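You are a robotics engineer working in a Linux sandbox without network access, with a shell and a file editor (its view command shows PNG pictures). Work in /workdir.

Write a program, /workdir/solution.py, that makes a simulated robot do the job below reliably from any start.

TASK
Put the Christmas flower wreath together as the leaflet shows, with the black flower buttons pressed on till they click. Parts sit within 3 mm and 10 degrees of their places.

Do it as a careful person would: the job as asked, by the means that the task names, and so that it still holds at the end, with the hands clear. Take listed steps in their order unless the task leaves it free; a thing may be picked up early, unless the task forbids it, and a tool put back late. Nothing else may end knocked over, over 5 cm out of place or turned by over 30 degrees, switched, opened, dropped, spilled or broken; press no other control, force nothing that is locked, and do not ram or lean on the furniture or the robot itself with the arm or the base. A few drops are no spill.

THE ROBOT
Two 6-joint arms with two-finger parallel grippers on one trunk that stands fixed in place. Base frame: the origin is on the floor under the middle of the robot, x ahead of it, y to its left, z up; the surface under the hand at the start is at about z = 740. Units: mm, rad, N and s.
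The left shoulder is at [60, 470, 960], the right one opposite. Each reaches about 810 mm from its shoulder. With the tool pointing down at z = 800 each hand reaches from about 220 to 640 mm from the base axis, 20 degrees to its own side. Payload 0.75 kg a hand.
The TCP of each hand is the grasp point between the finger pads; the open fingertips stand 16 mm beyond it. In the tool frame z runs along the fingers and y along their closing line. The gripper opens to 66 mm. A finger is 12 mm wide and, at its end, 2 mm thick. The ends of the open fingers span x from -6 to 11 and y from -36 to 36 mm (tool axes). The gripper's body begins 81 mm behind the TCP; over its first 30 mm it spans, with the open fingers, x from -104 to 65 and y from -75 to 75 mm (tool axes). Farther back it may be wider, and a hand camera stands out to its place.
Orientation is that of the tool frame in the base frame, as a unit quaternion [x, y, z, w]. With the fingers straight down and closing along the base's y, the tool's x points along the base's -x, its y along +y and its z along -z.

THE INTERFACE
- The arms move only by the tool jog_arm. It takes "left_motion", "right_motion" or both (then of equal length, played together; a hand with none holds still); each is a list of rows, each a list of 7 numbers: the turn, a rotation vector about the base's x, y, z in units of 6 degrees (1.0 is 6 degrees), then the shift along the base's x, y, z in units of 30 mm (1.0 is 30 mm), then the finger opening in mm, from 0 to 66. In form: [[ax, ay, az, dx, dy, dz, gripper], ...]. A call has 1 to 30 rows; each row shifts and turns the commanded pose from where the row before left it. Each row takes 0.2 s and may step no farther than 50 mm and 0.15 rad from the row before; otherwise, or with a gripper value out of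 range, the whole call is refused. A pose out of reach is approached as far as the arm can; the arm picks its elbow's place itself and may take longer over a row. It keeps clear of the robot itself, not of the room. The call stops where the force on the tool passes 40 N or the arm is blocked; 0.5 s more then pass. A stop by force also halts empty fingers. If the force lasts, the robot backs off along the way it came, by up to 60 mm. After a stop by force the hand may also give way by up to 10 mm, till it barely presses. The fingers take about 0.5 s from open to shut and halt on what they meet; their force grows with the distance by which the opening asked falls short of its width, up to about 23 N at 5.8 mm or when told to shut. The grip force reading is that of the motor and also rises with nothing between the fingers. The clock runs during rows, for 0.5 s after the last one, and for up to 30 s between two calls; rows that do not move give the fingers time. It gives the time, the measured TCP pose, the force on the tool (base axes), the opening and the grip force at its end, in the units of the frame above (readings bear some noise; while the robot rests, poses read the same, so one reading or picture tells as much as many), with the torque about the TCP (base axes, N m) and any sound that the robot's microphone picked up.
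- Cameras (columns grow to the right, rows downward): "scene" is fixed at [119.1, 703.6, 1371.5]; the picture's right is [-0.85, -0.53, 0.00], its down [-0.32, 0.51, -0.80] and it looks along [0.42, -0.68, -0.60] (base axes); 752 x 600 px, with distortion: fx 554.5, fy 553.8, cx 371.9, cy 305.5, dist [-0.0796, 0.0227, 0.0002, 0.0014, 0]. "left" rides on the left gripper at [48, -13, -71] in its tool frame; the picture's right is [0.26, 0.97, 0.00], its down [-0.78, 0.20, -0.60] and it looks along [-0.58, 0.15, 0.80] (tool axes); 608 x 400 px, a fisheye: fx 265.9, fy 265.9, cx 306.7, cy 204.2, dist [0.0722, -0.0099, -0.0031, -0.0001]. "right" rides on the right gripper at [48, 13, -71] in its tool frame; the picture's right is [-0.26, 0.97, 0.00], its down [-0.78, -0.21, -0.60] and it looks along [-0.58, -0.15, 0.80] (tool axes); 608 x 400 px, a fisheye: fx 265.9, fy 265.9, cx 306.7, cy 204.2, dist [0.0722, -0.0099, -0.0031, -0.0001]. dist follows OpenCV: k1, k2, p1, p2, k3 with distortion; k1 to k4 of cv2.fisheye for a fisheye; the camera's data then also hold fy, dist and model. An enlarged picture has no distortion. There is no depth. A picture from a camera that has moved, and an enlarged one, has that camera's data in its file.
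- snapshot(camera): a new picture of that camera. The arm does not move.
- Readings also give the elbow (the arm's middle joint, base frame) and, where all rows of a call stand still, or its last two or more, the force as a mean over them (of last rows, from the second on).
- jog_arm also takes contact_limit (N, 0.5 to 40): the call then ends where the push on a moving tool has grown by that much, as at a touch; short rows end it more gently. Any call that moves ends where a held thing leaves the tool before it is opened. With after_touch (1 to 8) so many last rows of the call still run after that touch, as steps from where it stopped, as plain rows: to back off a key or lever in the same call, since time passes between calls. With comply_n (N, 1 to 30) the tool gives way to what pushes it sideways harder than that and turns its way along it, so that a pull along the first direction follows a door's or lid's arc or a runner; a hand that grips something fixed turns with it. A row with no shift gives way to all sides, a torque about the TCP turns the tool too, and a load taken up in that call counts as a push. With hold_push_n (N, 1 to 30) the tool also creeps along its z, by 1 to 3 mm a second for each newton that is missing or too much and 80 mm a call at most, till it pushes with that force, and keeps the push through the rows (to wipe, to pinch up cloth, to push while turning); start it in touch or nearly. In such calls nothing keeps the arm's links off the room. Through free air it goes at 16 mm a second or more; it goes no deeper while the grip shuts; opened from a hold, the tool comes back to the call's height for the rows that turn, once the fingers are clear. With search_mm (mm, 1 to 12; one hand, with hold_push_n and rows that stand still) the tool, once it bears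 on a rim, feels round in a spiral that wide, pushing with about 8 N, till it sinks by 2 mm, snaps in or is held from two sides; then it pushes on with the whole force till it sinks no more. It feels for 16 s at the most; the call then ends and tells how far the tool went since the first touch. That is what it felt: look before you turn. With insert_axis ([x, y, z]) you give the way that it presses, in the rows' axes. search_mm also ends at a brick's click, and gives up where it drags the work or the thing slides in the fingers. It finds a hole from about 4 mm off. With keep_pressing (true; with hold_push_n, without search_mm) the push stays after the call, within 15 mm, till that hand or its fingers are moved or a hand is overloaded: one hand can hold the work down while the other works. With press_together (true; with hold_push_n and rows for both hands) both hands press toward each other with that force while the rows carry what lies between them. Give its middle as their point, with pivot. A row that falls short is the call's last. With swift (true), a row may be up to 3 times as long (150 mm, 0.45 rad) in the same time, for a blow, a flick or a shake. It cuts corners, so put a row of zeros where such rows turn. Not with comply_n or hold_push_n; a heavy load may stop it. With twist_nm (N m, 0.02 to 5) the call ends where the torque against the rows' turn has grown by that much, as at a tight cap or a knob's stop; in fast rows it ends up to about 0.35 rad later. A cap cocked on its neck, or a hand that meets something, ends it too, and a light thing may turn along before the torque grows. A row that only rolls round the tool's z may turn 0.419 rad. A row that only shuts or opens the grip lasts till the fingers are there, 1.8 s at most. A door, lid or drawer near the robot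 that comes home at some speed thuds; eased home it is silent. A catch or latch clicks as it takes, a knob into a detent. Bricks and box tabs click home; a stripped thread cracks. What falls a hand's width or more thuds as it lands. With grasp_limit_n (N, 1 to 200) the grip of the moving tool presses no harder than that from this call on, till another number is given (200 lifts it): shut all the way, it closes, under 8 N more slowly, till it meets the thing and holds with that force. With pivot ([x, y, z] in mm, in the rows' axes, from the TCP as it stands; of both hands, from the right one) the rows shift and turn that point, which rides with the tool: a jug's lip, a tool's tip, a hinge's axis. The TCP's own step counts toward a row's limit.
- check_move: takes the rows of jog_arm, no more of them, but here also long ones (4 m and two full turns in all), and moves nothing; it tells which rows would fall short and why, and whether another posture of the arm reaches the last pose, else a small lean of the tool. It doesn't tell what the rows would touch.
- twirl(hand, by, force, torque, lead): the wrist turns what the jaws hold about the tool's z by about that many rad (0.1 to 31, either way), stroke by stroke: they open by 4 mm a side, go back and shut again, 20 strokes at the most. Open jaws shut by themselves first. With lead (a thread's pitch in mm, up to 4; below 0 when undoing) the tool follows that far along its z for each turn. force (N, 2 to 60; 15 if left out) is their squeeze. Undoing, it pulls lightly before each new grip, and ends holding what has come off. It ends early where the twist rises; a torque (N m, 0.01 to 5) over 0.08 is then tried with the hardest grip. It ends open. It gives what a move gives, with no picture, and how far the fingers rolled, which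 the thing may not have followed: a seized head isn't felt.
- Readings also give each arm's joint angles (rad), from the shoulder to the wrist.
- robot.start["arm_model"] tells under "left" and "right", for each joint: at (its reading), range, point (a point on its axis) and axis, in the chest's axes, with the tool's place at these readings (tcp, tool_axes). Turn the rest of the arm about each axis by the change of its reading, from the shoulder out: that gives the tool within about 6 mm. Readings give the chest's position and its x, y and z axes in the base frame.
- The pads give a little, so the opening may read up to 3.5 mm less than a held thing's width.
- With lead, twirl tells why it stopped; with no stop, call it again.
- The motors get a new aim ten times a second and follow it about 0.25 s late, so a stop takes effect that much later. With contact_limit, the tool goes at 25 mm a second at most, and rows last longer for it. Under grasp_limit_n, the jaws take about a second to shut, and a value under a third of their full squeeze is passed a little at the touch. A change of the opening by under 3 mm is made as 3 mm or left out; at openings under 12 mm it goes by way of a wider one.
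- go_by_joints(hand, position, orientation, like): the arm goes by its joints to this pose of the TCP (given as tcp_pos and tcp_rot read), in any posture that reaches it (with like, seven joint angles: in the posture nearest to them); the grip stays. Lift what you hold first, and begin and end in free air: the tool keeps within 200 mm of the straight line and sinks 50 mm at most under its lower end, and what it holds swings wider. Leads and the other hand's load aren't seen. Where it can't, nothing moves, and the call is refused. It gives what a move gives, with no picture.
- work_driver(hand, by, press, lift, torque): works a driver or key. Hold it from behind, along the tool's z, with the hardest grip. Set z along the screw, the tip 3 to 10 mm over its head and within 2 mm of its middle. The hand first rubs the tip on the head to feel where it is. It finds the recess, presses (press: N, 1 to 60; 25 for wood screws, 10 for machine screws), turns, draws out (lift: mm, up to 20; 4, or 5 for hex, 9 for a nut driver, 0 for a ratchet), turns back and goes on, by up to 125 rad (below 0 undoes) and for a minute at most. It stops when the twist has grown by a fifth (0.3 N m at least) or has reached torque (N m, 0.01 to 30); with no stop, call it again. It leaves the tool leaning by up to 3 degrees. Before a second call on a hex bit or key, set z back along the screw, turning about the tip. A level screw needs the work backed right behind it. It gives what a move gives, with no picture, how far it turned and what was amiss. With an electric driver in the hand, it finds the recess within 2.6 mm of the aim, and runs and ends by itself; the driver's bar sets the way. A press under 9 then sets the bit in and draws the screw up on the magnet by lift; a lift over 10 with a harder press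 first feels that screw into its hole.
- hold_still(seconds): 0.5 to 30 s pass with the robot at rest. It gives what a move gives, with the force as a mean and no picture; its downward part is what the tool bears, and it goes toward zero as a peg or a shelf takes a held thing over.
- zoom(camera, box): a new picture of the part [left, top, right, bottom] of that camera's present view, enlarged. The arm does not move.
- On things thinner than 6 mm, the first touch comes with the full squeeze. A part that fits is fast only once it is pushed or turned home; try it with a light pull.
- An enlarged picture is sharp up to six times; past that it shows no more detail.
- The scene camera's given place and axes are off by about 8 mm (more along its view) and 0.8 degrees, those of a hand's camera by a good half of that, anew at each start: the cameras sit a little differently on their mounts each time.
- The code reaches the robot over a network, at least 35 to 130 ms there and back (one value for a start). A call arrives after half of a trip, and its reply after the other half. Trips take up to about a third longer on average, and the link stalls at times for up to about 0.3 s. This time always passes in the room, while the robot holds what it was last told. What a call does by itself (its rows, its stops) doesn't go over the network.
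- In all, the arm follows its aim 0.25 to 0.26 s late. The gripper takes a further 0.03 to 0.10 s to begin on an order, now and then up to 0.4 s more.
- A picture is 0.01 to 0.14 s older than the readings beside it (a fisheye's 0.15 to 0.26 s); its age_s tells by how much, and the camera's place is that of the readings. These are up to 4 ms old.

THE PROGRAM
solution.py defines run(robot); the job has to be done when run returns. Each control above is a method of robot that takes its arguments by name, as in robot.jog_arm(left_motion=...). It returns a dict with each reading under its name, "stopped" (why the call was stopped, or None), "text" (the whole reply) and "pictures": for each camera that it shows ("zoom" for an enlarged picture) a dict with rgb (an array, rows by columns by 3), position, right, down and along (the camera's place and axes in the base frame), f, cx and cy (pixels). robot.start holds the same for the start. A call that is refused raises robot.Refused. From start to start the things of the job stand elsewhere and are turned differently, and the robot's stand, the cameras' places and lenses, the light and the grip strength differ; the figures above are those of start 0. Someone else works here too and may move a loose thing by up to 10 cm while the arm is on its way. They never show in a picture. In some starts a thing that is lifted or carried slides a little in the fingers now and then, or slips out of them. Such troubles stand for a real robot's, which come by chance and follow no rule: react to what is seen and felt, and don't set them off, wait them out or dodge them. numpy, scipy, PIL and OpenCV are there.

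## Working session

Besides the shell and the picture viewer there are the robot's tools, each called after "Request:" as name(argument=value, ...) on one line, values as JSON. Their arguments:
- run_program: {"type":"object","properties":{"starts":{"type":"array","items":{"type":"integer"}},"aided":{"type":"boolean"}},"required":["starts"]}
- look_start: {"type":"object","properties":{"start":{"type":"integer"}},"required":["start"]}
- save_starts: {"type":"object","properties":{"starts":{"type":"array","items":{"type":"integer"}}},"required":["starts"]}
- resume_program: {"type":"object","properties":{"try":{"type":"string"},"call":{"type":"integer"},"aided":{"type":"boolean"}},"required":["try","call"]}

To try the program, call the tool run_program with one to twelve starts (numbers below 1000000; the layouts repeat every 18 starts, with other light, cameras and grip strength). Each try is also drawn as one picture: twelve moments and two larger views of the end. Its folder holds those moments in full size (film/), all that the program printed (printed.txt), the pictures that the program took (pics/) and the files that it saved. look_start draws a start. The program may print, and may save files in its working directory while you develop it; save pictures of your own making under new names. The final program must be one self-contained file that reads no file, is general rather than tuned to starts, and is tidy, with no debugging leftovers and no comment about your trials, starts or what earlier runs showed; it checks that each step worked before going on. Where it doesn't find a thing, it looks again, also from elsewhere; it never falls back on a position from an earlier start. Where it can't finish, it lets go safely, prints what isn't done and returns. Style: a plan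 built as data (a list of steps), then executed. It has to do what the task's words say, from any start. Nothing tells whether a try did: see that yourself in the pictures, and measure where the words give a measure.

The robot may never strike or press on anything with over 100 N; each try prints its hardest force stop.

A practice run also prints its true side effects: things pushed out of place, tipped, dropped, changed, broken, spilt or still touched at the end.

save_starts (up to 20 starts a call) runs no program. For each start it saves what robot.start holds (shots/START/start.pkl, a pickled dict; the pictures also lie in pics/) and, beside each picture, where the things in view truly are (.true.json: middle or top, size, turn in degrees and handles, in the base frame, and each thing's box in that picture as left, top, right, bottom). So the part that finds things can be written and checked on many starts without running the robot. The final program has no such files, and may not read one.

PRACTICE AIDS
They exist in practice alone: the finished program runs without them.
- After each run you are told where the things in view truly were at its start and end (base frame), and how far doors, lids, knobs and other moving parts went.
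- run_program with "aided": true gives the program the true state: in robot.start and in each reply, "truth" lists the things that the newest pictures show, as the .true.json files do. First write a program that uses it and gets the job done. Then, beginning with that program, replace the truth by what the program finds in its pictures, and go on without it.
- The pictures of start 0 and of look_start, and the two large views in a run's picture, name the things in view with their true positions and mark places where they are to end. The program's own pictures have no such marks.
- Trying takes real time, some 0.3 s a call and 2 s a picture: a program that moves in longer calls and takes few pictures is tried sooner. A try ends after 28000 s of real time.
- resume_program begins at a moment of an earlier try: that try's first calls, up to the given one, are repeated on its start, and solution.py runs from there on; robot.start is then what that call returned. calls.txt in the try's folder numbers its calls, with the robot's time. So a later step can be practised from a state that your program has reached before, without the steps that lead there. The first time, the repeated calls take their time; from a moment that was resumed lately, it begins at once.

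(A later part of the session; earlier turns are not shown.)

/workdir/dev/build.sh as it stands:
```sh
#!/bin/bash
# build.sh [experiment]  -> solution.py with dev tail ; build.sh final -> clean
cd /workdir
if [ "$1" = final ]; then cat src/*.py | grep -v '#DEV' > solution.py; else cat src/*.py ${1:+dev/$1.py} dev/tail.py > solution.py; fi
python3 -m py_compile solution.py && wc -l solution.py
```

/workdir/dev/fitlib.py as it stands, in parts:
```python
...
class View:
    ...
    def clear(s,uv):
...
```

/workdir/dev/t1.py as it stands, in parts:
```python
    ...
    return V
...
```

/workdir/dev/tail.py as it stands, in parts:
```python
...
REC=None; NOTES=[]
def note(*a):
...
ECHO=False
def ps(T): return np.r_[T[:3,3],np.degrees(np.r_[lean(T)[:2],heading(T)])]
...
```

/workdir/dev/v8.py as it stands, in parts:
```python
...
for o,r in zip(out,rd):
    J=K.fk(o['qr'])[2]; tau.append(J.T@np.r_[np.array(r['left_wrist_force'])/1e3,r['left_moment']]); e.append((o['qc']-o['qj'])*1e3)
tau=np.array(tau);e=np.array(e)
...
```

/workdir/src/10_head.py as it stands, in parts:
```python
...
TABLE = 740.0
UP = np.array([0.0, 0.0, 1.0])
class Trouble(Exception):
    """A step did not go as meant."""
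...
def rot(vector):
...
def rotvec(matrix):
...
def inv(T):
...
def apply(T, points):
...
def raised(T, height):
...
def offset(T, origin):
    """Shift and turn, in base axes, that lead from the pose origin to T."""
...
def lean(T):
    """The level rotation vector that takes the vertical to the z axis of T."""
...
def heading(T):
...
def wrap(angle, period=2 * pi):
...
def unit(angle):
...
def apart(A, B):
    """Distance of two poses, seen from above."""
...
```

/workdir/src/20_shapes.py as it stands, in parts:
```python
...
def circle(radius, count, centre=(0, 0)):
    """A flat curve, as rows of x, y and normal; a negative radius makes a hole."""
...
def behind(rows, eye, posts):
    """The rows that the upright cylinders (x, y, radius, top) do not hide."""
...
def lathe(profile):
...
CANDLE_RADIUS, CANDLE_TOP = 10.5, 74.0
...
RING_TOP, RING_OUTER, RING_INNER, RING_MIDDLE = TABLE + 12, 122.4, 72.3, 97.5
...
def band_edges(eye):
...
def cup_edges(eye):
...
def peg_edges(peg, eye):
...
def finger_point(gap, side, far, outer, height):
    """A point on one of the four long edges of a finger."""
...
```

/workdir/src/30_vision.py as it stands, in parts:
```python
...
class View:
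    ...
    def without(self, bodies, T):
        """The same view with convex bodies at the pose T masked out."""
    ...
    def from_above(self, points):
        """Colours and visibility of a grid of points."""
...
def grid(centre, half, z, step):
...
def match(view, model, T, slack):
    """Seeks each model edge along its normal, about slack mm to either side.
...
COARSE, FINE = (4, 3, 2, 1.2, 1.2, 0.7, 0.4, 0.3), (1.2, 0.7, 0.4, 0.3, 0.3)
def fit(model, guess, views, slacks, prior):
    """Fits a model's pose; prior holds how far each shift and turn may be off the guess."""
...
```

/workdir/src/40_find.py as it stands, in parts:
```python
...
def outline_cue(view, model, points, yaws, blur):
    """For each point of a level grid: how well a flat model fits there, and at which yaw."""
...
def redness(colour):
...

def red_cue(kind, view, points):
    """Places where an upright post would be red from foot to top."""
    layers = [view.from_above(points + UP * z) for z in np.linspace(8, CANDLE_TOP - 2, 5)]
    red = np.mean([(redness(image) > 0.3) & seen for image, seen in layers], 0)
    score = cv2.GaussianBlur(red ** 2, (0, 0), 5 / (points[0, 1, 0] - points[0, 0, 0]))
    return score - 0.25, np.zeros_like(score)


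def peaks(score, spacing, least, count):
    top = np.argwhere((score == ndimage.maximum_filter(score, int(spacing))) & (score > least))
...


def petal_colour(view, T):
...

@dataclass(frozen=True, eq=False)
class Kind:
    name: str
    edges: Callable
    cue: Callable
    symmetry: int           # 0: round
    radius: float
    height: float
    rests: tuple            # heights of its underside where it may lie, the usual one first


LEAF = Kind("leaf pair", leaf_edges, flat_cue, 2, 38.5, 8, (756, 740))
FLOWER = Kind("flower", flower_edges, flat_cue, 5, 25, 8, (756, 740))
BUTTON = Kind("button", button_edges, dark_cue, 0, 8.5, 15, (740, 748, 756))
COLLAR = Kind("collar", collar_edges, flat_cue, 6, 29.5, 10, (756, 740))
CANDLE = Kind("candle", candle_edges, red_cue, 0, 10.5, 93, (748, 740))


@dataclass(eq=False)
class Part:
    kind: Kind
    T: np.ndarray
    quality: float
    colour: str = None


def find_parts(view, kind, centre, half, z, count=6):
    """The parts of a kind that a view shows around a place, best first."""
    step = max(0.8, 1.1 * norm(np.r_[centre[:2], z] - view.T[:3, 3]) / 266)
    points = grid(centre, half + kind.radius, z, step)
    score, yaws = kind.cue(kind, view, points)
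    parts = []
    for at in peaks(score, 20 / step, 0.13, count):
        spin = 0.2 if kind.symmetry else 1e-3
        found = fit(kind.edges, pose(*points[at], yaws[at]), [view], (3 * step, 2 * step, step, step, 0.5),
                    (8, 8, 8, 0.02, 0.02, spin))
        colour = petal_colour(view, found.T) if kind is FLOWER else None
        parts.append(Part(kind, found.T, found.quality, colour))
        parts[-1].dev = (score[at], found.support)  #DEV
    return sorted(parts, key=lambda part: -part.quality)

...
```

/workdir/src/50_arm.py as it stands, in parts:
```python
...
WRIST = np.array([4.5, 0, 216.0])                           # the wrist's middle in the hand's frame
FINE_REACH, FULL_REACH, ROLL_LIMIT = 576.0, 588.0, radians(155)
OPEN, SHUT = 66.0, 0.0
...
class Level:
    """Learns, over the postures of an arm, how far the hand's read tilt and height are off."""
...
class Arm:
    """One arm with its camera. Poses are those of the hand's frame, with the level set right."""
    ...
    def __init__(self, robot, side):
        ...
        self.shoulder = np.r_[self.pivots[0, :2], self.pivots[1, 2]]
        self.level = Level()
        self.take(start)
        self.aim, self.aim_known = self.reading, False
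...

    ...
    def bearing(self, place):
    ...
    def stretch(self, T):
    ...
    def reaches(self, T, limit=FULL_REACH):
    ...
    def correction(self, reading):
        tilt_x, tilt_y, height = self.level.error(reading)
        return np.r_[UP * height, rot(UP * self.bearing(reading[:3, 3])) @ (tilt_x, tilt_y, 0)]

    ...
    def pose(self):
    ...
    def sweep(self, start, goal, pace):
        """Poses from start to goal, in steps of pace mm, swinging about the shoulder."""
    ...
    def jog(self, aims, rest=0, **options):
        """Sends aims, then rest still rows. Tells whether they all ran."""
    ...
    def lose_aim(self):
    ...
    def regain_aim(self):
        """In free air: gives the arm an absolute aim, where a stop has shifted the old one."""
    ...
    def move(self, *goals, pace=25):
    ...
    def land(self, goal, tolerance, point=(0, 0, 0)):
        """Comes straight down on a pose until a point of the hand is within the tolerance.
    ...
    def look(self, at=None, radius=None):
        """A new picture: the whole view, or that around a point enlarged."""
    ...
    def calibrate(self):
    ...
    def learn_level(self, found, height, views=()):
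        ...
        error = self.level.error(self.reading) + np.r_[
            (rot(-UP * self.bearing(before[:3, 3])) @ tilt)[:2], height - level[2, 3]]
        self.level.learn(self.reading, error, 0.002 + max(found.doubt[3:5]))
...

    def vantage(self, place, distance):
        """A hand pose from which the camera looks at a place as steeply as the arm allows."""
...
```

View /workdir/pics/a.png

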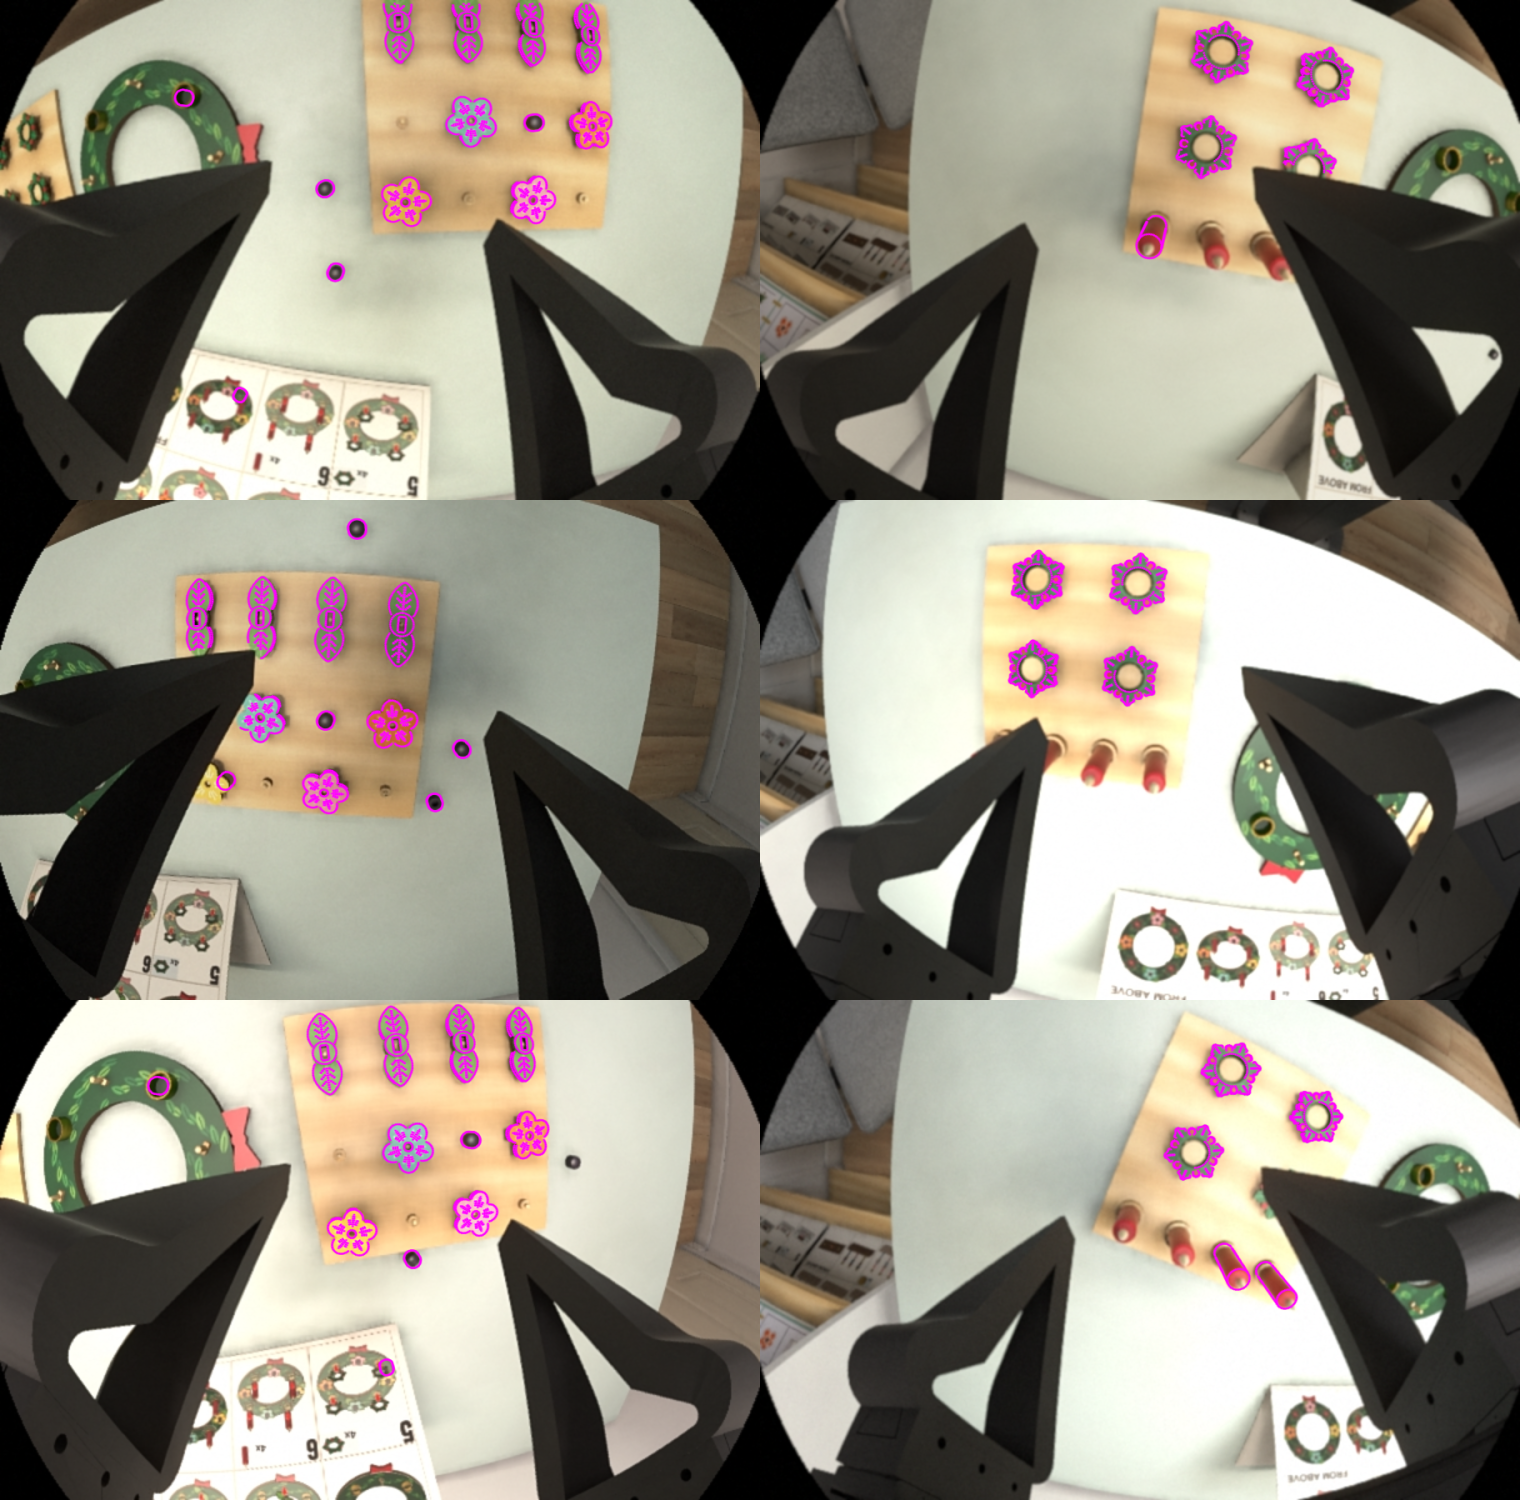

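View /workdir/pics/b.png

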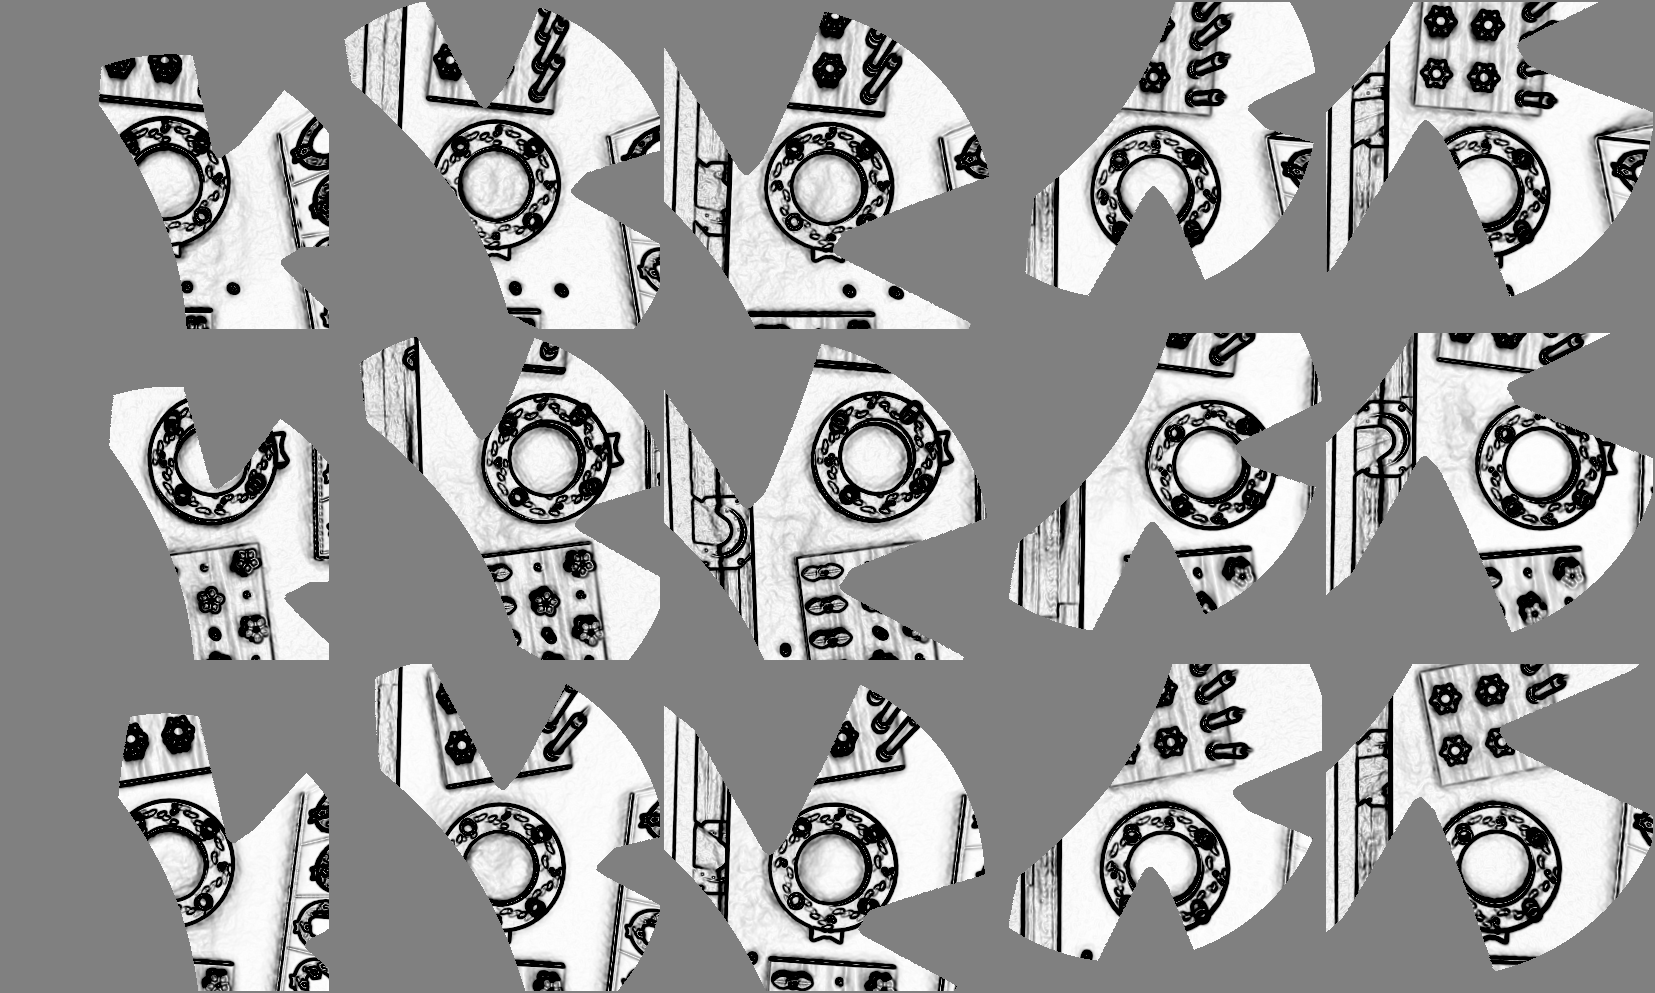

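```bash
cd /workdir; python3 - <<'E'
s=open('src/40_find.py').read()
a=s.index("def red_cue"); b=s.index("def peaks")
s=s[:a]+'''def red_cue(kind, view, points):
    """Places where an upright post would be red from foot to top."""
    layers = [view.from_above(points + UP * z) for z in np.linspace(12, CANDLE_TOP, 6)]
    red = np.mean([np.clip(redness(image) * 10 - 1.7, 0, 1) * seen for image, seen in layers], 0)
    score = cv2.GaussianBlur(red, (0, 0), 6 / (points[0, 1, 0] - points[0, 0, 0]))
    return score - 0.2, np.zeros_like(score)


'''+s[b:]
a=s.index("@dataclass(frozen=True, eq=False)\nclass Kind")
s=s[:a]+'''@dataclass(frozen=True, eq=False)
class Kind:
    name: str
    edges: Callable
    cue: Callable
    least: float            # quality of fit that tells it from other things
    symmetry: int           # 0: round
    discs: tuple            # its shape from above: x and radius of each disc
    height: float
    rests: tuple            # heights of its underside where it may lie, the usual one first
    grips: tuple            # upright poses of the hand on it
    width: float            # between the fingers
    slants: tuple = (0,)    # degrees by which the hand may lean back to reach it

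    @property
    def radius(self):
        return max(x + r for x, r in self.discs)

    def posts(self, T):
        return [(*apply(T, (x, 0, 0))[:2], r + 0.5, T[2, 3] + self.height) for x, r in self.discs]

    def bodies(self):
        return [lathe([(r, 0), (r, self.height)]) + (x, 0, 0) for x, r in self.discs]

    def turns(self):
        count = self.symmetry or 24
        return [pose(yaw=2 * pi * k / count) for k in range(count)]


LEAF = Kind("leaf pair", leaf_edges, flat_cue, 0.38, 2, ((-24, 14.5), (0, 11), (24, 14.5)), 8, (756, 742),
            (pose(z=2),), 21)
FLOWER = Kind("flower", flower_edges, flat_cue, 0.38, 5, ((0, 25),), 8, (756, 742),
              (pose(1.85, 0, 2, pi / 2), pose(1.85, 0, 2, -pi / 2)), 46.3)
BUTTON = Kind("button", button_edges, dark_cue, 0.7, 0, ((0, 8.5),), 15, (744, 756),
              (pose(z=3.5),), 17, (0, 15, 30, 42))
COLLAR = Kind("collar", collar_edges, flat_cue, 0.35, 6, ((0, 29.5),), 10, (756, 742),
              (pose(z=2),), 49)
CANDLE = Kind("candle", candle_edges, red_cue, 0.4, 0, ((0, 10.5),), 93, (748,),
              (pose(z=48),), 21, (22, 32))


@dataclass(eq=False)
class Part:
    kind: Kind
    T: np.ndarray
    colour: str = None


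def is_black(view, T):
    """Tells a button from a cup's hollow, a shadow or a print: it is grey, on a lighter ground."""
    body = view.colour(apply(T, lathe([(5, 7)])))
    ground = view.colour(apply(T, lathe([(15, 7)])))
    return np.ptp(body) < 10 + 0.15 * body.max() and body.max() < 0.62 * ground.max()


def find_parts(view, kind, centre, half, z, count=8):
    """The parts of a kind that a view shows around a place."""
    step = max(0.8, 1.1 * norm(np.r_[centre[:2], z] - view.T[:3, 3]) / 266)
    points = grid(centre, half + kind.radius, z, step)
    score, yaws = kind.cue(kind, view, points)
    parts = []
    for at in peaks(score, 20 / step, 0.13, count):
        found = fit(kind.edges, pose(*points[at], yaws[at]), [view], (3 * step, 2 * step, step, step, 0.5),
                    (8, 8, 8, 0.02, 0.02, 0.2 if kind.symmetry else 1e-3))
        if found.quality > kind.least and found.support > 25 and (kind is not BUTTON or is_black(view, found.T)):
            parts.append(Part(kind, found.T, petal_colour(view, found.T) if kind is FLOWER else None))
            note('found',kind.name,parts[-1].colour,ps(found.T),found.quality)  #DEV
    return parts


def refit(kind, guess, views, doubt):
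    """Fits a part near a guess whose place is known to about doubt mm."""
    slacks = tuple(s for s in (4, 2.5, 1.5) if s < doubt) + FINE
    return fit(kind.edges, guess, views, slacks, (doubt,) * 3 + (0.03, 0.03, 0.1 if kind.symmetry else 1e-3))


class Wreath:
    """The ring's pose, with x towards the bow, and the steps whose parts sit on it."""

    def __init__(self):
        self.T, self.done = None, []

    def posts(self, T=np.eye(4)):
        posts = [(*apply(T, np.r_[xy, 0])[:2], radius, T[2, 3] + top)
                 for places, radius, top in ((CUPS, 14, CUP_HEIGHT), (PEGS, 4, PEG_HEIGHT)) for xy in places]
        return posts + [post for step in self.done for post in step.kind.posts(T @ step.seat)]

    def bodies(self):
        bow = np.array([(x, y, z) for x in (118, 147) for y in (-31, 31) for z in (-12, 0)])
        return [lathe([(RING_OUTER + 1, -12), (RING_OUTER + 1, 0)]), bow] + [
            lathe([(r, 0), (r, top)]) + (x, y, 0) for x, y, r, top in self.posts()]

    def marks(self, eye):
        """The edges that tell how the ring is turned."""
        return behind(np.vstack([cup_edges(eye)] + [peg_edges(peg, eye) for peg in PEGS]), eye, self.posts()[8:])

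    def edges(self, eye):
        return np.r_[behind(band_edges(eye), eye, self.posts()), self.marks(eye)]

    def agreement(self, view, T, slack):
        m = match(view, self.marks, T, slack)
        return (m[:, 7] * m[:, 8] * np.exp(-m[:, 3] ** 2)).sum(), m[:, 8].sum()

    def turned_to_fit(self, view, T, degrees):
        T = max((T @ pose(yaw=a) for a in radians(degrees)), key=lambda T: self.agreement(view, T, 1.2)[0])
        return fit(self.edges, T, [view], FINE, (3, 3, 3, 0.02, 0.02, 0.03))

    def is_sound(self, view, found):
        agreed, expected = self.agreement(view, found.T, 0.5)
        note('ring',ps(found.T),'q',found.quality,round(found.support),'marks',round(agreed),round(expected),found.doubt*np.array([1,1,1,97,97,97]))  #DEV
        return found.quality > 0.45 and found.support > 50 and agreed > 0.25 * expected

    def track(self, view, doubt):
        """Fits the ring near its last pose, known to about doubt mm; None where it is not there."""
        if doubt < 2:
            found = fit(self.edges, self.T, [view], FINE, (doubt, doubt, doubt, 0.01, 0.01, doubt / 100))
        else:
            band = fit(band_edges, self.T, [view], (8, 5, 3, 2, 1.2, 0.8), (doubt,) * 3 + (0.03, 0.03, 1e-3))
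            found = self.turned_to_fit(view, band.T, np.arange(-12, 12.1, 0.75))
        return found if self.is_sound(view, found) else None

    def search(self, view, centre, half):
        """Seeks the ring around a place; its turn is found only to within quarter turns."""
        points = grid(centre, half + RING_OUTER, RING_TOP, 3.0)
        score, _ = outline_cue(view, band_edges, points, [0.0], 1.5)
        bands = [fit(band_edges, pose(*points[at]), [view], (10, 7, 5, 3, 2, 1.2, 0.8),
                     (20, 20, 15, 0.08, 0.08, 1e-3)) for at in peaks(score, 12, 0.02, 3)]
        if not bands:
            return None
        near = 0 if self.T is None else np.degrees(heading(self.T))
        found = self.turned_to_fit(view, max(bands, key=lambda f: f.support).T, near + np.arange(-45, 45))
        return found if self.is_sound(view, found) else None


def bow_turn(view, T):
    """The turn that takes the x axis of a ring's pose to its bow; None where that is not seen."""
    spots = np.array([(r, y, -4.0) for r in (130, 135, 140) for y in (-22, -15, 15, 22)])
    red = np.nan_to_num([redness(view.colour(apply(T @ pose(yaw=k * pi / 2), spots))) for k in range(4)])
    return pose(yaw=red.argmax() * pi / 2) if (red > 0.22).sum() == 1 else None


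def clutter(view, points):
    """Which points of a grid on the table a view shows, and at which of them it shows an edge."""
    image, seen = view.from_above(points)
    image = np.log(cv2.GaussianBlur(image, (0, 0), 0.7) + 25)
    edge = norm(np.hypot(cv2.Sobel(image, -1, 1, 0), cv2.Sobel(image, -1, 0, 1)), axis=2) / 8
    ray = points - view.T[:3, 3]
    seen = ndimage.binary_erosion(seen, iterations=2) & (norm(ray[..., :2], axis=2) < -1.4 * ray[..., 2])
    return seen, seen & (edge > 0.055)

'''
open('src/40_find.py','w').write(s)

s=open('src/50_arm.py').read()
s=s.replace("return np.r_[UP * height, rot(UP * self.bearing(reading[:3, 3])) @ (tilt_x, tilt_y, 0)]",
"""tilt = rot(UP * self.bearing(reading[:3, 3])) @ (tilt_x, tilt_y, 0)
        return np.r_[UP * height, rotvec(rot(UP * self.twist) @ rot(tilt))]""")
s=s.replace("self.level = Level()\n","self.level, self.twist = Level(), 0.0\n")
s=s.replace("(rot(-UP * self.bearing(before[:3, 3])) @ tilt)[:2]","(rot(-UP * (self.bearing(before[:3, 3]) + self.twist)) @ tilt)[:2]")
s=s.replace('''    def vantage(self''','''    def learn_twist(self, sightings):
        """Learns how far the read heading is off, from (hand, ring) places of a ring at rest."""
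        hands, rings = (np.array(sightings) @ (1, 1j)).T
        arms, scatter = rings - hands - np.mean(rings - hands), rings - rings.mean()
        twist = -(scatter * arms.conj()).imag.sum() / ((abs(arms) ** 2).sum() + 50 ** 2)
        note('twist',np.degrees(self.twist),np.degrees(twist),abs(scatter + 1j * twist * arms))  #DEV
        if abs(scatter + 1j * twist * arms).max() < 8:
            self.twist += twist

    def vantage(self''')
s+='''
def hand_points(opening):
    """Points on the fingers, the camera and the underside of the gripper's body."""
    fingers = [finger_point(opening, side, far, outer, height) for side in (1, -1) for far in (0, 1)
               for outer in (0, 1) for height in (0, 6, 14, 25, 40, 55, 70)]
    knuckles = [(-23, side * (opening / 2 + y), 58) for side in (1, -1) for y in (7, 17, 28)]
    camera = [(x, y, 74) for x in (-66, -50, -34) for y in range(-32, 33, 16)]
    body = [(x, y, 95) for x in range(-60, 109, 21) for y in range(-75, 76, 25)]
    return np.vstack([fingers, knuckles, camera, body])


def clearance(points, posts):
    """The least distance from points to upright cylinders (x, y, radius, top)."""
    posts = np.reshape(posts, (-1, 4))
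    beside = norm(points[:, None, :2] - posts[:, :2], axis=2) - posts[:, 2]
    return np.maximum(beside, points[:, 2:] - posts[:, 3]).min(initial=100)

'''
open('src/50_arm.py','w').write(s)
E
cat > src/60_slide.py <<'E'

# ---------------------------------------------------------------- planning slides of the ring

BAND_GRIPS = [pose(yaw=radians(at + peg)) @ pose(RING_MIDDLE, 0, -7.5, side * pi / 2)
              for peg in range(0, 360, 90) for at in (25, 65) for side in (1, -1)]
BOW_CORNERS = np.array([(146, -29), (146, 0), (146, 29), (130, -29), (130, 29)]) @ (1, 1j)


def flat(T):
    return complex(T[0, 3], T[1, 3])


class Floor:
    """A map of the bare table around a place. Places on it are complex numbers."""

    STEP, HALF = 2.0, 360

    def __init__(self, centre):
        self.points = grid(centre, self.HALF, TABLE + 2, self.STEP)
        self.places = self.points[..., :2] @ (1, 1j)
        self.seen, self.edges = np.zeros(self.places.shape, bool), np.zeros(self.places.shape, bool)
        self.distance = None

    def add(self, view):
        seen, edges = clutter(view, self.points)
        self.seen |= seen
        self.edges |= edges

    def close(self, trusted=False):
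        """Ends the survey: what was not seen counts as taken, unless it is trusted or a thin gap."""
        labels, _ = ndimage.label(self.edges, np.ones((3, 3)))
        solid = self.edges & (np.bincount(labels.ravel()) > 10)[labels]
        unseen = ndimage.binary_opening(~(self.seen | trusted), iterations=2, border_value=1)
        self.distance = ndimage.distance_transform_edt(np.pad(~(solid | unseen), 1))[1:-1, 1:-1] * self.STEP

    def room(self, places):
        index = (places - self.places[0, 0]) / self.STEP
        return self.distance[tuple(np.clip(np.round(part).astype(int), 0, len(self.places) - 1)
                                   for part in (index.imag, index.real))]

    def room_for_ring(self, centres, yaws):
        bow = centres[..., None] + np.exp(1j * yaws)[..., None] * BOW_CORNERS
        return np.minimum(self.room(centres) - RING_OUTER, self.room(bow).min(-1))


def plan_slide(floor, wreath, arms, seats, reach):
    """The best next straight slide of the ring to bring seats within reach of the first arm.

    Gives the arm, its grip on the band and the ring's new pose as seen from the old one,
    or None where no slide helps.
    """
    centre, yaw = flat(wreath.T), heading(wreath.T)
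    ticks, turns = np.arange(-27, 28) * 8.0, np.arange(-12, 12) * pi / 12
    x, y, turn = np.meshgrid(ticks, ticks, turns, indexing="ij")
    shift, here = x + 1j * y, (27, 27, 12)
    margin = min(7, floor.room_for_ring(centre + shift[here], yaw + turn[here]) - 1)
    free = floor.room_for_ring(centre + shift, yaw + turn) >= margin

    places = (centre + shift)[..., None] + np.exp(1j * (yaw + turn))[..., None] * [flat(s) for s in seats]
    beyond = abs(places - complex(*arms[0].shoulder[:2])) - reach
    worth = np.where(beyond < 0, 14 + np.minimum(-beyond, 40) / 8, 0).sum(-1)
    cost = np.where(free & (worth > 0), -worth, np.inf)
    for _ in range(70):
        nearby = np.min([np.roll(cost, way, axis) for axis in range(3) for way in (1, -1)], 0)
        cost = np.where(free, np.minimum(cost, nearby + 0.5), np.inf)

    better = (cost < cost[here] - (5 if worth[here] else 0)) & (abs(turn) < radians(125))
    effort = cost + 0.03 * abs(shift) + 1.2 * abs(turn) - 2 * (cost == -worth)
    shift, turn, effort = shift[better], turn[better], effort[better]
    along = np.linspace(0, 1, 13)
    centres, yaws = centre + shift[:, None] * along, yaw + turn[:, None] * along
    room = floor.room_for_ring(centres, yaws)
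    effort = np.where(room.min(1) >= margin - 1, effort + 0.3 * np.maximum(14 - room[:, -1], 0), np.inf)

    best, least = None, np.inf
    for arm, grip in ((arm, grip) for arm in arms for grip in BAND_GRIPS):
        if not len(effort) or clearance(apply(grip, hand_points(OPEN)), wreath.posts()) < 1:
            continue
        outward = np.exp(1j * yaws) * flat(grip)
        hand = centres + outward - complex(*arm.shoulder[:2])
        roll = wrap(yaws + heading(grip) - np.angle(hand))
        finger = floor.room(centres + outward * (1 + 37 / RING_MIDDLE))[:, [0, -1]]
        possible = ((abs(hand) < FULL_REACH - 12) & (abs(roll) < ROLL_LIMIT - 0.1)).all(1) & (finger > 4).all(1)
        total = np.where(possible, effort + 4 * (arm is not arms[0]) + abs(hand).max(1) / 60, np.inf)
        k = total.argmin()
        if total[k] < least:
            local = shift[k] * np.exp(-1j * yaw)
            best, least = (arm, grip, (local.real, local.imag, turn[k])), total[k]
    note('plan',cost[here],worth[here],margin,len(effort),least,best and (best[0].side,best[2]))  #DEV
    return best

E
cat > src/70_job.py <<'E'

# ---------------------------------------------------------------- the job

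@dataclass(frozen=True, eq=False)
class Step:
    kind: Kind
    seat: np.ndarray        # the part's pose on the ring
    entry: float            # height of the peg or cup that it goes over
    colour: str = None


def on_pegs(kind, height, turn=0.0, colours=(None,) * 4):
    return [Step(kind, pose(yaw=k * pi / 2) @ pose(RING_MIDDLE, 0, height, turn), PEG_HEIGHT, colour)
            for k, colour in enumerate(colours)]


def on_cups(kind, height):
    return [Step(kind, pose(yaw=(k + 0.5) * pi / 2) @ pose(RING_MIDDLE, 0, height), CUP_HEIGHT) for k in range(4)]


# The leaflet's stages in their order; pegs count anticlockwise from the bow.
PLAN = [
    on_pegs(LEAF, 0, radians(50)),
    on_pegs(FLOWER, 8, colours=("pink", "orange", "teal", "yellow")),
    on_pegs(BUTTON, 16),
    on_cups(COLLAR, 0),
    on_cups(CANDLE, 0),
]
SIDE = {LEAF: "left", FLOWER: "left", BUTTON: "left", COLLAR: "right", CANDLE: "right"}
LOOKOUTS = {
    "left": [(430, 380), (570, 300), (540, 120), (340, 200), (520, 520), (330, 520), (680, 200), (680, 430)],
    "right": [(400, -270), (520, -230), (470, -400), (340, -120), (560, -80), (320, -420)],
}
RING_LOOKOUTS = [(460, 20), (350, 100), (540, 100), (520, -100), (350, -80)]


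class Bench:
    """Both arms, the wreath and the loose parts as last seen."""

    def __init__(self, robot):
        self.robot = robot
        self.arms = {side: Arm(robot, side) for side in ("left", "right")}
        self.arm = None
        self.wreath, self.parts = Wreath(), []
        self.held = None        # the part in the hand, with its pose in the hand's frame

    # Getting about

    def obstacles(self, but=None):
        posts = [post for part in self.parts if part is not but for post in part.kind.posts(part.T)]
        return posts + ([] if self.wreath.T is None else self.wreath.posts(self.wreath.T))

    def travel(self, goal):
        """Goes to a pose by way of the lowest height that clears everything."""
        arm, start = self.arm, self.arm.pose
        points = hand_points(arm.opening)
        if self.held:
            points = np.vstack([points] + [apply(self.held.T, body[::6]) for body in self.held.kind.bodies()])
        posts = [post for post in self.obstacles() if post[3] > TABLE + 60]
        hang = -min(apply(T, points)[:, 2].min() - T[2, 3] for T in (start, goal))
        for height in TABLE + hang + np.array([55, 80, 100, 125]):
            a, b = (raised(T, max(height - T[2, 3], 0)) for T in (start, goal))
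            if min(clearance(apply(T, points), posts) for T in arm.sweep(a, b, 20)) > 18:
                break
        if not arm.aim_known:
            arm.move(a)
            arm.regain_aim()
        if not arm.move(a, b, goal):
            raise Trouble("the arm was stopped on its way")

    def park(self):
        self.travel(pose(300, self.arm.shoulder[1], 985))

    def use(self, arm):
        if self.arm not in (None, arm):
            self.park()
        self.arm = arm

    def view_of(self, place, distance=340):
        goal = self.arm.vantage(np.r_[place[:2], TABLE], distance)
        if goal is None:
            return None
        self.travel(goal)
        return self.arm.look()

    def prepare(self):
        for arm in self.arms.values():
            self.use(arm)
            for y in (arm.shoulder[1], 0.6 * arm.shoulder[1], 0.3 * arm.shoulder[1]):
                self.travel(pose(330, y, 985))
                if arm.calibrate() > 0.7:
                    break
            else:
                raise Trouble(f"the {arm.side} camera does not show the fingers")
        for side in ("right", "left"):
            self.use(self.arms[side])
            self.find_ring()
            for place in LOOKOUTS[side][:2]:
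                self.take_stock(self.view_of(place), place, [k for k in SIDE if SIDE[k] == side])

    # The ring

    def note_ring(self, found, view):
        self.wreath.T = self.arm.learn_level(found, RING_TOP, [view])

    def find_ring(self):
        """Finds the ring from high up; the first time, also its bow."""
        known = self.wreath.T is not None
        places = [self.wreath.T[:2, 3]] * known + RING_LOOKOUTS
        for place in places:
            view = self.view_of(place)
            found = view and self.wreath.search(view, place, 200)
            if not found:
                continue
            turn = bow_turn(view, found.T)
            if known or turn is not None:
                found.T = found.T @ (np.eye(4) if turn is None else turn)
                self.note_ring(found, view)
                return view
        raise Trouble("the ring is not to be seen")

    def see_ring(self, view, doubt):
        """Follows the ring in a close view; tells how far it lay from where it was expected."""
        before = self.wreath.T
        if self.held:
            view = view.without(self.held.kind.bodies(), self.arm.pose @ self.held.T)
        found = self.wreath.track(view, doubt)
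        if not found and doubt < 2:
            found = self.wreath.track(view, 6)
        if found:
            self.note_ring(found, view)
        else:
            self.find_ring()
        return apart(before, self.wreath.T) if found else np.inf

    def survey_floor(self):
        """Maps the bare table around the ring from several sides."""
        views, sightings = [], []
        centre = self.wreath.T[:2, 3]
        for distance, angle in ((130, 2 * pi / 3), (200, 0.3), (130, -2 * pi / 3), (60, pi)):
            view = self.view_of(centre - distance * unit(self.arm.bearing(centre) + angle), 360)
            found = view and self.wreath.search(view, centre, 120)
            if found:
                self.note_ring(found, view)
                views.append((view, self.wreath.T))
                sightings.append((self.arm.pose[:2, 3], self.wreath.T[:2, 3]))
        if len(views) < 2:
            raise Trouble("the table around the ring is not to be seen")
        before = self.arm.pose
        self.arm.learn_twist(sightings)
        ring = self.wreath.T = self.arm.pose @ inv(before) @ self.wreath.T
        level = pose(*ring[:2, 3], RING_TOP, heading(ring))
        floor = Floor(ring[:2, 3])
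        for view, seen_at in views:
            view.T = level @ inv(seen_at) @ view.T
            floor.add(view.without(self.wreath.bodies(), level))
        bow = apply(level, (130, 0, 0))[:2] @ (1, 1j)
        floor.close((abs(floor.places - flat(ring)) < RING_OUTER + 22) | (abs(floor.places - bow) < 50))
        dev_floor(floor,level)  #DEV
        return floor

    def slide_ring(self, grip, slide):
        """Takes the band between the fingers and slides the ring over the table."""
        arm, wreath = self.arm, self.wreath
        arm.opening = OPEN
        self.travel(raised(wreath.T @ grip, 55))
        if self.see_ring(arm.look(), 8) > 20 or not arm.reaches(wreath.T @ grip):
            raise Trouble("the ring has been moved")
        arm.land(wreath.T @ grip, 2)
        arm.grip(SHUT)
        note('band gap',arm.gap)  #DEV
        if abs(arm.gap - (RING_OUTER - RING_INNER - 1.5)) > 3.5:
            raise Trouble("the fingers missed the ring")
        ring = pose(*wreath.T[:3, 3], heading(wreath.T))
        hold = inv(ring) @ arm.pose
        x, y, turn = slide
        arm.move(*[ring @ pose(k * x, k * y, 0.5, k * turn) @ hold for k in np.linspace(0, 1, 9)[1:]], pace=12)
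        wreath.T = arm.pose @ inv(hold)
        note('slid',ps(wreath.T),arm.gap)  #DEV
        self.let_go(OPEN, 55)
        self.see_ring(arm.look(), 8)

    def in_reach(self, steps, arm, spare=0):
        """The steps whose seats the arm reaches, the nearest first."""
        def distance(step):
            return norm((self.wreath.T @ step.seat)[:2, 3] - arm.shoulder[:2])
        return sorted((s for s in steps if distance(s) < seat_reach(s.kind) + spare), key=distance)

    def bring_ring(self, steps, arm):
        """Slides and turns the ring until the arm reaches as many of the seats as it can."""
        self.use(arm)
        floor = self.survey_floor()
        arms = [arm] + [other for other in self.arms.values() if other is not arm]
        for _ in range(6):
            plan = plan_slide(floor, self.wreath, arms, [s.seat for s in steps], seat_reach(steps[0].kind))
            if plan is None:
                break
            mover, grip, slide = plan
            if mover is not arm:
                self.use(mover)
                self.find_ring()
            self.slide_ring(grip, slide)
            if mover is not arm:
                self.use(arm)
                self.find_ring()

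    # Loose parts

    def take_stock(self, view, place, kinds, half=260):
        for kind in kinds if view else ():
            for part in find_parts(view, kind, place, half, kind.rests[0]):
                if not self.is_on_wreath(part):
                    self.parts = [p for p in self.parts if p.kind is not kind or apart(p.T, part.T) > 22] + [part]

    def is_on_wreath(self, part):
        seats = [s.seat for s in self.wreath.done if s.kind is part.kind]
        if part.kind is BUTTON:
            seats += [s.seat for s in on_cups(CANDLE, 0) + self.wreath.done]
        return any(apart(self.wreath.T @ seat, part.T) < 18 for seat in seats)

    def source(self, step):
        """A loose part for a step; the arm looks about where none is known."""
        def known():
            return [p for p in self.parts if p.kind is step.kind and p.colour == step.colour]
        side = SIDE[step.kind]
        for place in LOOKOUTS[side]:
            if known():
                break
            self.use(self.arms[side])
            self.take_stock(self.view_of(place), place, [step.kind])
        if not known():
            raise Trouble(f"no loose {step.kind.name} is to be seen")
        return min(known(), key=lambda p: norm(p.T[:2, 3] - self.arms[side].shoulder[:2]))

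    def best_pose(self, poses, opening, but=None, reach=FINE_REACH):
        """Of several hand poses, one that is in reach, clear of things and easy on the wrist."""
        arm, points, posts = self.arm, hand_points(opening), self.obstacles(but)

        def cost(T):
            return (2 * max(0, 6 - clearance(apply(T, points), posts)) + abs(arm.roll(T)) + 6 * norm(lean(T))
                    + max(0, arm.stretch(T) - 545) / 12)
        return min((T for T in poses if arm.reaches(T, reach)), key=cost, default=None)

    def choose_grip(self, part):
        kind = part.kind
        grips = [part.T @ turn @ grip @ pose(pitch=-radians(slant))
                 for turn in kind.turns() for grip in kind.grips for slant in kind.slants]
        hand = self.best_pose(grips, opening_for(kind), part, FULL_REACH)
        if hand is None:
            raise Trouble(f"the {kind.name} is out of reach")
        return inv(part.T) @ hand

    def see_part(self, part, view, half):
        """Finds a part anew near its last place."""
        kind = part.kind
        for z in (part.T[2, 3], *kind.rests):
            near = [p for p in find_parts(view, kind, part.T[:2, 3], half, z, 3)
                    if p.colour == part.colour and apart(p.T, part.T) < 1.5 * half and not self.is_on_wreath(p)]
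            if near:
                found = refit(kind, min(near, key=lambda p: apart(p.T, part.T)).T, [view], 6)
                note('see',ps(found.T),found.quality,found.doubt)  #DEV
                if kind.symmetry and abs(found.T[2, 3] - kind.rests[0]) < 7 and norm(lean(found.T)) < 0.06:
                    found.T = self.arm.learn_level(found, kind.rests[0], [view])
                part.T = pose(*found.T[:3, 3], heading(found.T))
                return
        self.parts.remove(part)
        raise Trouble(f"the {kind.name} is not where it was")

    def see_held(self, view, doubt):
        """Measures how the held part sits in the hand."""
        arm, held = self.arm, self.held
        for wider in (doubt, 6):
            found = refit(held.kind, arm.pose @ held.T, [view], wider)
            note('held',ps(inv(arm.pose)@found.T),found.quality,'gap',arm.gap)  #DEV
            if found.quality > held.kind.least * 0.9 and arm.gap > 5:
                held.T = inv(arm.pose) @ found.T
                return
        raise Trouble(f"the {held.kind.name} is not in the hand")

    def pick(self, part):
        arm, kind = self.arm, part.kind
        arm.opening = opening_for(kind)
        over = kind.height + 38 - kind.grips[0][2, 3]
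        for _ in range(2):
            before = part.T
            self.travel(raised(part.T @ self.choose_grip(part), over))
            self.see_part(part, arm.look(), 25)
            hand = part.T @ self.choose_grip(part)
            if apart(before, part.T) < 12 and abs(wrap(heading(hand) - heading(arm.pose))) < 0.4:
                break
        grip = inv(part.T) @ hand
        for _ in range(3):
            arm.land(part.T @ grip, 1.2)
            found = refit(kind, part.T, [arm.look()], 3)
            error = offset(found.T @ grip, arm.pose)
            note('at grip',error[:3],np.degrees(error[3:]),found.quality)  #DEV
            if found.quality < kind.least * 0.9:
                raise Trouble(f"the {kind.name} is not between the fingers")
            part.T = pose(*found.T[:3, 3], heading(found.T))
            if norm(error[:3]) < 2:
                break
        arm.grip(SHUT)
        note('gap',arm.gap)  #DEV
        if not -4.5 < arm.gap - kind.width < 2:
            raise Trouble(f"the fingers missed the {kind.name}")
        self.parts.remove(part)
        self.held = Part(kind, inv(arm.pose) @ part.T, part.colour)
        arm.move(raised(arm.pose, 20), raised(arm.pose, 35), pace=8)

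    def let_go(self, opening, rise):
        self.arm.grip(opening)
        self.held = None
        self.arm.move(raised(self.arm.pose, rise), pace=12)

    def hand_at(self, step):
        """The hand's pose that puts the held part on a seat."""
        seat = self.wreath.T @ step.seat
        poses = [seat @ turn @ inv(self.held.T) for turn in step.kind.turns()]
        return poses

    def place(self, step):
        arm, wreath, kind = self.arm, self.wreath, step.kind
        rise = step.entry - step.seat[2, 3]

        def goal():
            return min(self.hand_at(step), key=lambda T: abs(wrap(heading(T) - heading(hand))))

        def misfit():
            error = offset(arm.pose @ self.held.T, goal() @ self.held.T)
            note('misfit',rot(-UP*heading(arm.pose))@error[:3],np.degrees(error[3:]))  #DEV
            return error

        def observe(doubt):
            view = arm.look()
            self.see_held(view, doubt)
            return self.see_ring(view, doubt)

        for _ in range(3):
            hand = self.best_pose(self.hand_at(step), kind.width + 8, reach=FULL_REACH - 4)
            if hand is None:
                raise Trouble("the seat is out of reach")
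            self.travel(raised(hand, rise + 28))
            if observe(6) < 15:
                break
        else:
            raise Trouble("the ring does not stay in sight")
        for attempt in range(4):
            for _ in range(3):
                arm.land(raised(goal(), rise + 2.5), 0.6, self.held.T[:3, 3])
                observe(1)
                error = misfit()
                if norm(error[:2]) < 0.8 and norm(error[3:]) < 0.04:
                    break
            arm.move(raised(arm.pose, -error[2] - 1.5), pace=4)
            note('force',np.array(arm.reply[arm.side+'_wrist_force']))  #DEV
            observe(1)
            if misfit()[2] < 1.2 or kind is BUTTON or kind is CANDLE:
                break
            arm.move(raised(goal(), rise + 5), pace=8)
        else:
            raise Trouble(f"the {kind.name} does not go on")
        if kind is BUTTON or kind is CANDLE:
            self.press(step, observe, misfit)
        self.let_go(kind.width + 10, max(35, kind.height - kind.grips[0][2, 3] + 12))
        self.check(step)

    def press(self, step, observe, misfit):
        arm = self.arm
        for push in (8, 18, 28) if step.kind is BUTTON else (5,):
            arm.jog([], rest=12, hold_push_n=push)
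            note('pressed',push,{k:v for k,v in arm.reply.items() if not k.startswith(('left_j','right_j','left_e','right_e','chest','text','truth','pict')) and not k.startswith('right' if arm.side=='left' else 'left')})  #DEV
            arm.lose_aim()
            observe(1)
            misfit()
            if "click" in arm.reply["text"]:
                break

    def check(self, step):
        view = self.arm.look()
        self.wreath.done.append(step)
        self.see_ring(view, 1.5)
        seat = self.wreath.T @ step.seat
        found = refit(step.kind, seat, [view], 3)
        error = inv(seat) @ found.T
        note('CHECK',step.kind.name,ps(error),found.quality)  #DEV

    def work_through(self, stage):
        todo = list(stage)
        arm = self.arms[SIDE[stage[0].kind]]
        while todo:
            if self.arm is not arm:
                self.use(arm)
                self.find_ring()
            if not self.in_reach(todo, arm, 12):
                self.bring_ring(todo, arm)
            if not self.in_reach(todo, arm, 12):
                raise Trouble("the ring cannot be brought within reach")
            step = self.in_reach(todo, arm, 12)[0]
            note('STEP',step.kind.name,stage.index(step))  #DEV
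            self.pick(self.source(step))
            self.place(step)
            todo.remove(step)


def seat_reach(kind):
    return 548 + WRIST[2] * np.sin(radians(kind.slants[0]))


def opening_for(kind):
    return min(kind.width + 16, OPEN)


def run(robot):
    bench = Bench(robot)
    bench.prepare()
    for stage in PLAN:
        bench.work_through(stage)
    bench.park()
E
cat >> dev/tail.py <<'E'
def dev_floor(floor,T):
    im=np.dstack([np.where(floor.seen,255,150)]*3).astype(np.uint8); im[floor.distance==0]=(0,0,200); im[floor.edges]=0
    cv2.circle(im,(180,180),61,(0,160,0)); cv2.imwrite(('/workdir/pics/' if ECHO else '')+'floor%03d.png'%REC.n,im[::-1])
E
cat > dev/x3.py <<'E'
PLAN=PLAN[:1]
E
dev/build.sh x3; cat > dev/t3.py <<'E'
import sys; sys.path.insert(0,'/workdir/dev')
from t1 import *
for d in sys.argv[1:]:
    V=views(d); W=Wreath(); G=[]
    for a,rd,v in V:
        a.reading=rd; v.T=a.pose@a.mount; f=W.search(v,(470,20),200)
        if f: T=a.learn_level(f,RING_TOP,[v]); t=bow_turn(v,T); G.append((a,rd,v,T,t))
    t=[g[3]@g[4] for g in G if g[4] is not None]; W.T=t[0]; print(d,len(G),[round(np.degrees(heading(x))) for x in t])
    for a in (V[0][0],V[-1][0]):
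        S.NOTES.clear(); a.learn_twist([(g[1][:2,3],g[3][:2,3]) for g in G if g[0] is a]); print(S.NOTES)
    S.NOTES.clear()
    for i,(a,rd,v) in enumerate(V):
        a.reading=rd; v.T=a.pose@a.mount
        for kind in((BUTTON,FLOWER) if a.side=='left' else (CANDLE,)):
            if i in(0,1,2,4,7,8,9) and (kind is not FLOWER or i==0):
                P=find_parts(v,kind,(470,300) if a.side=='left' else (450,-250),270,kind.rests[0],12); print(' ',i,kind.name,[tuple(int(x) for x in p.T[:3,3]) for p in P] if kind is not FLOWER else [n[7:] for n in S.NOTES if n.startswith('colour')])
E
python3 dev/t3.py 013_start5 013_start12 013_start15 013_start28 2>&1 | sed 's/  */ /g'
```

```text
1510 solution.py
013_start5 13 [90, 91, 90, 91, 90, 91, 88, 89, 88, 89]
['twist 0.00 -1.87 [3.61 3.67 1.23 0.46 2.35 0.95 3.5 0.2 ]']
['twist 0.00 -0.17 [1.66 0.17 1.91 2.55 0.87]']
 0 button [(421, 496, 738)]
 0 flower ['241.0 174.0 178.0 -0.06349207', '221.0 175.5 70.5 0.6976744', '237.0 141.0 76.5 0.40186915']
 1 button [(477, 272, 735)]
 2 button [(477, 274, 730)]
 4 button []
 7 button []
 8 candle [(513, -274, 740), (509, -216, 737), (501, -161, 748)]
 9 candle [(513, -273, 739)]
013_start12 12 [-8, -8, -8, -9, -5, -5, -4, -5]
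['twist 0.00 2.22 [0.93 0.54 1.14 1.54 1.99 4.39 0.59]']
['twist 0.00 -1.07 [0.76 0.47 1.5 2.44 0.4 ]']
 0 button [(621, 413, 736), (523, 297, 734), (557, 439, 737), (335, 333, 731)]
 0 flower ['191.0 96.5 46.0 0.34827587', '220.0 148.0 152.0 -0.05882353']
 1 button [(620, 414, 732), (557, 441, 730), (519, 296, 732)]
 2 button [(622, 417, 736), (523, 306, 739)]
 4 button [(619, 414, 740), (524, 306, 744), (338, 335, 738)]
 7 button []
 8 candle [(551, -306, 741), (545, -249, 743)]
 9 candle [(550, -307, 740), (545, -251, 739)]
013_start15 13 [95, 95, 95, 95, 96, 93, 95]
['twist 0.00 -1.84 [4.66 3.23 0.51 1.51 0.53 1.19 2.63 2.58]']
['twist 0.00 -0.17 [0.68 0.58 1.89 2.35 0.72]']
 0 button [(452, 462, 736)]
 0 flower ['252.0 199.0 209.0 -0.23255815', '253.0 217.5 94.5 0.77602524', '249.0 156.0 86.0 0.42944786']
 1 button [(576, 392, 738)]
 2 button [(574, 393, 742)]
 4 button []
 7 button []
 8 candle [(539, -120, 740), (528, -176, 743), (508, -288, 742), (519, -231, 741)]
 9 candle [(531, -178, 738), (542, -122, 738)]
013_start28 12 [-103, -103, -103, -103, -103, -103, -101, -101, -100]
['twist 0.00 0.80 [1.83 1.63 0.49 0.71 1.86 1.53 1.83 1.15]']
['twist 0.00 -2.00 [0.57 1.9 2.25 0.56]']
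 0 button [(578, 320, 738)]
 0 flower ['218.0 114.0 56.0 0.3580247', '203.5 155.0 61.5 0.6584507', '214.0 139.0 150.5 -0.18110237']
 1 button [(461, 173, 740)]
 2 button []
 4 button []
 7 button []
 8 candle [(504, -228, 740), (502, -286, 740)]
 9 candle [(502, -287, 739)]
```

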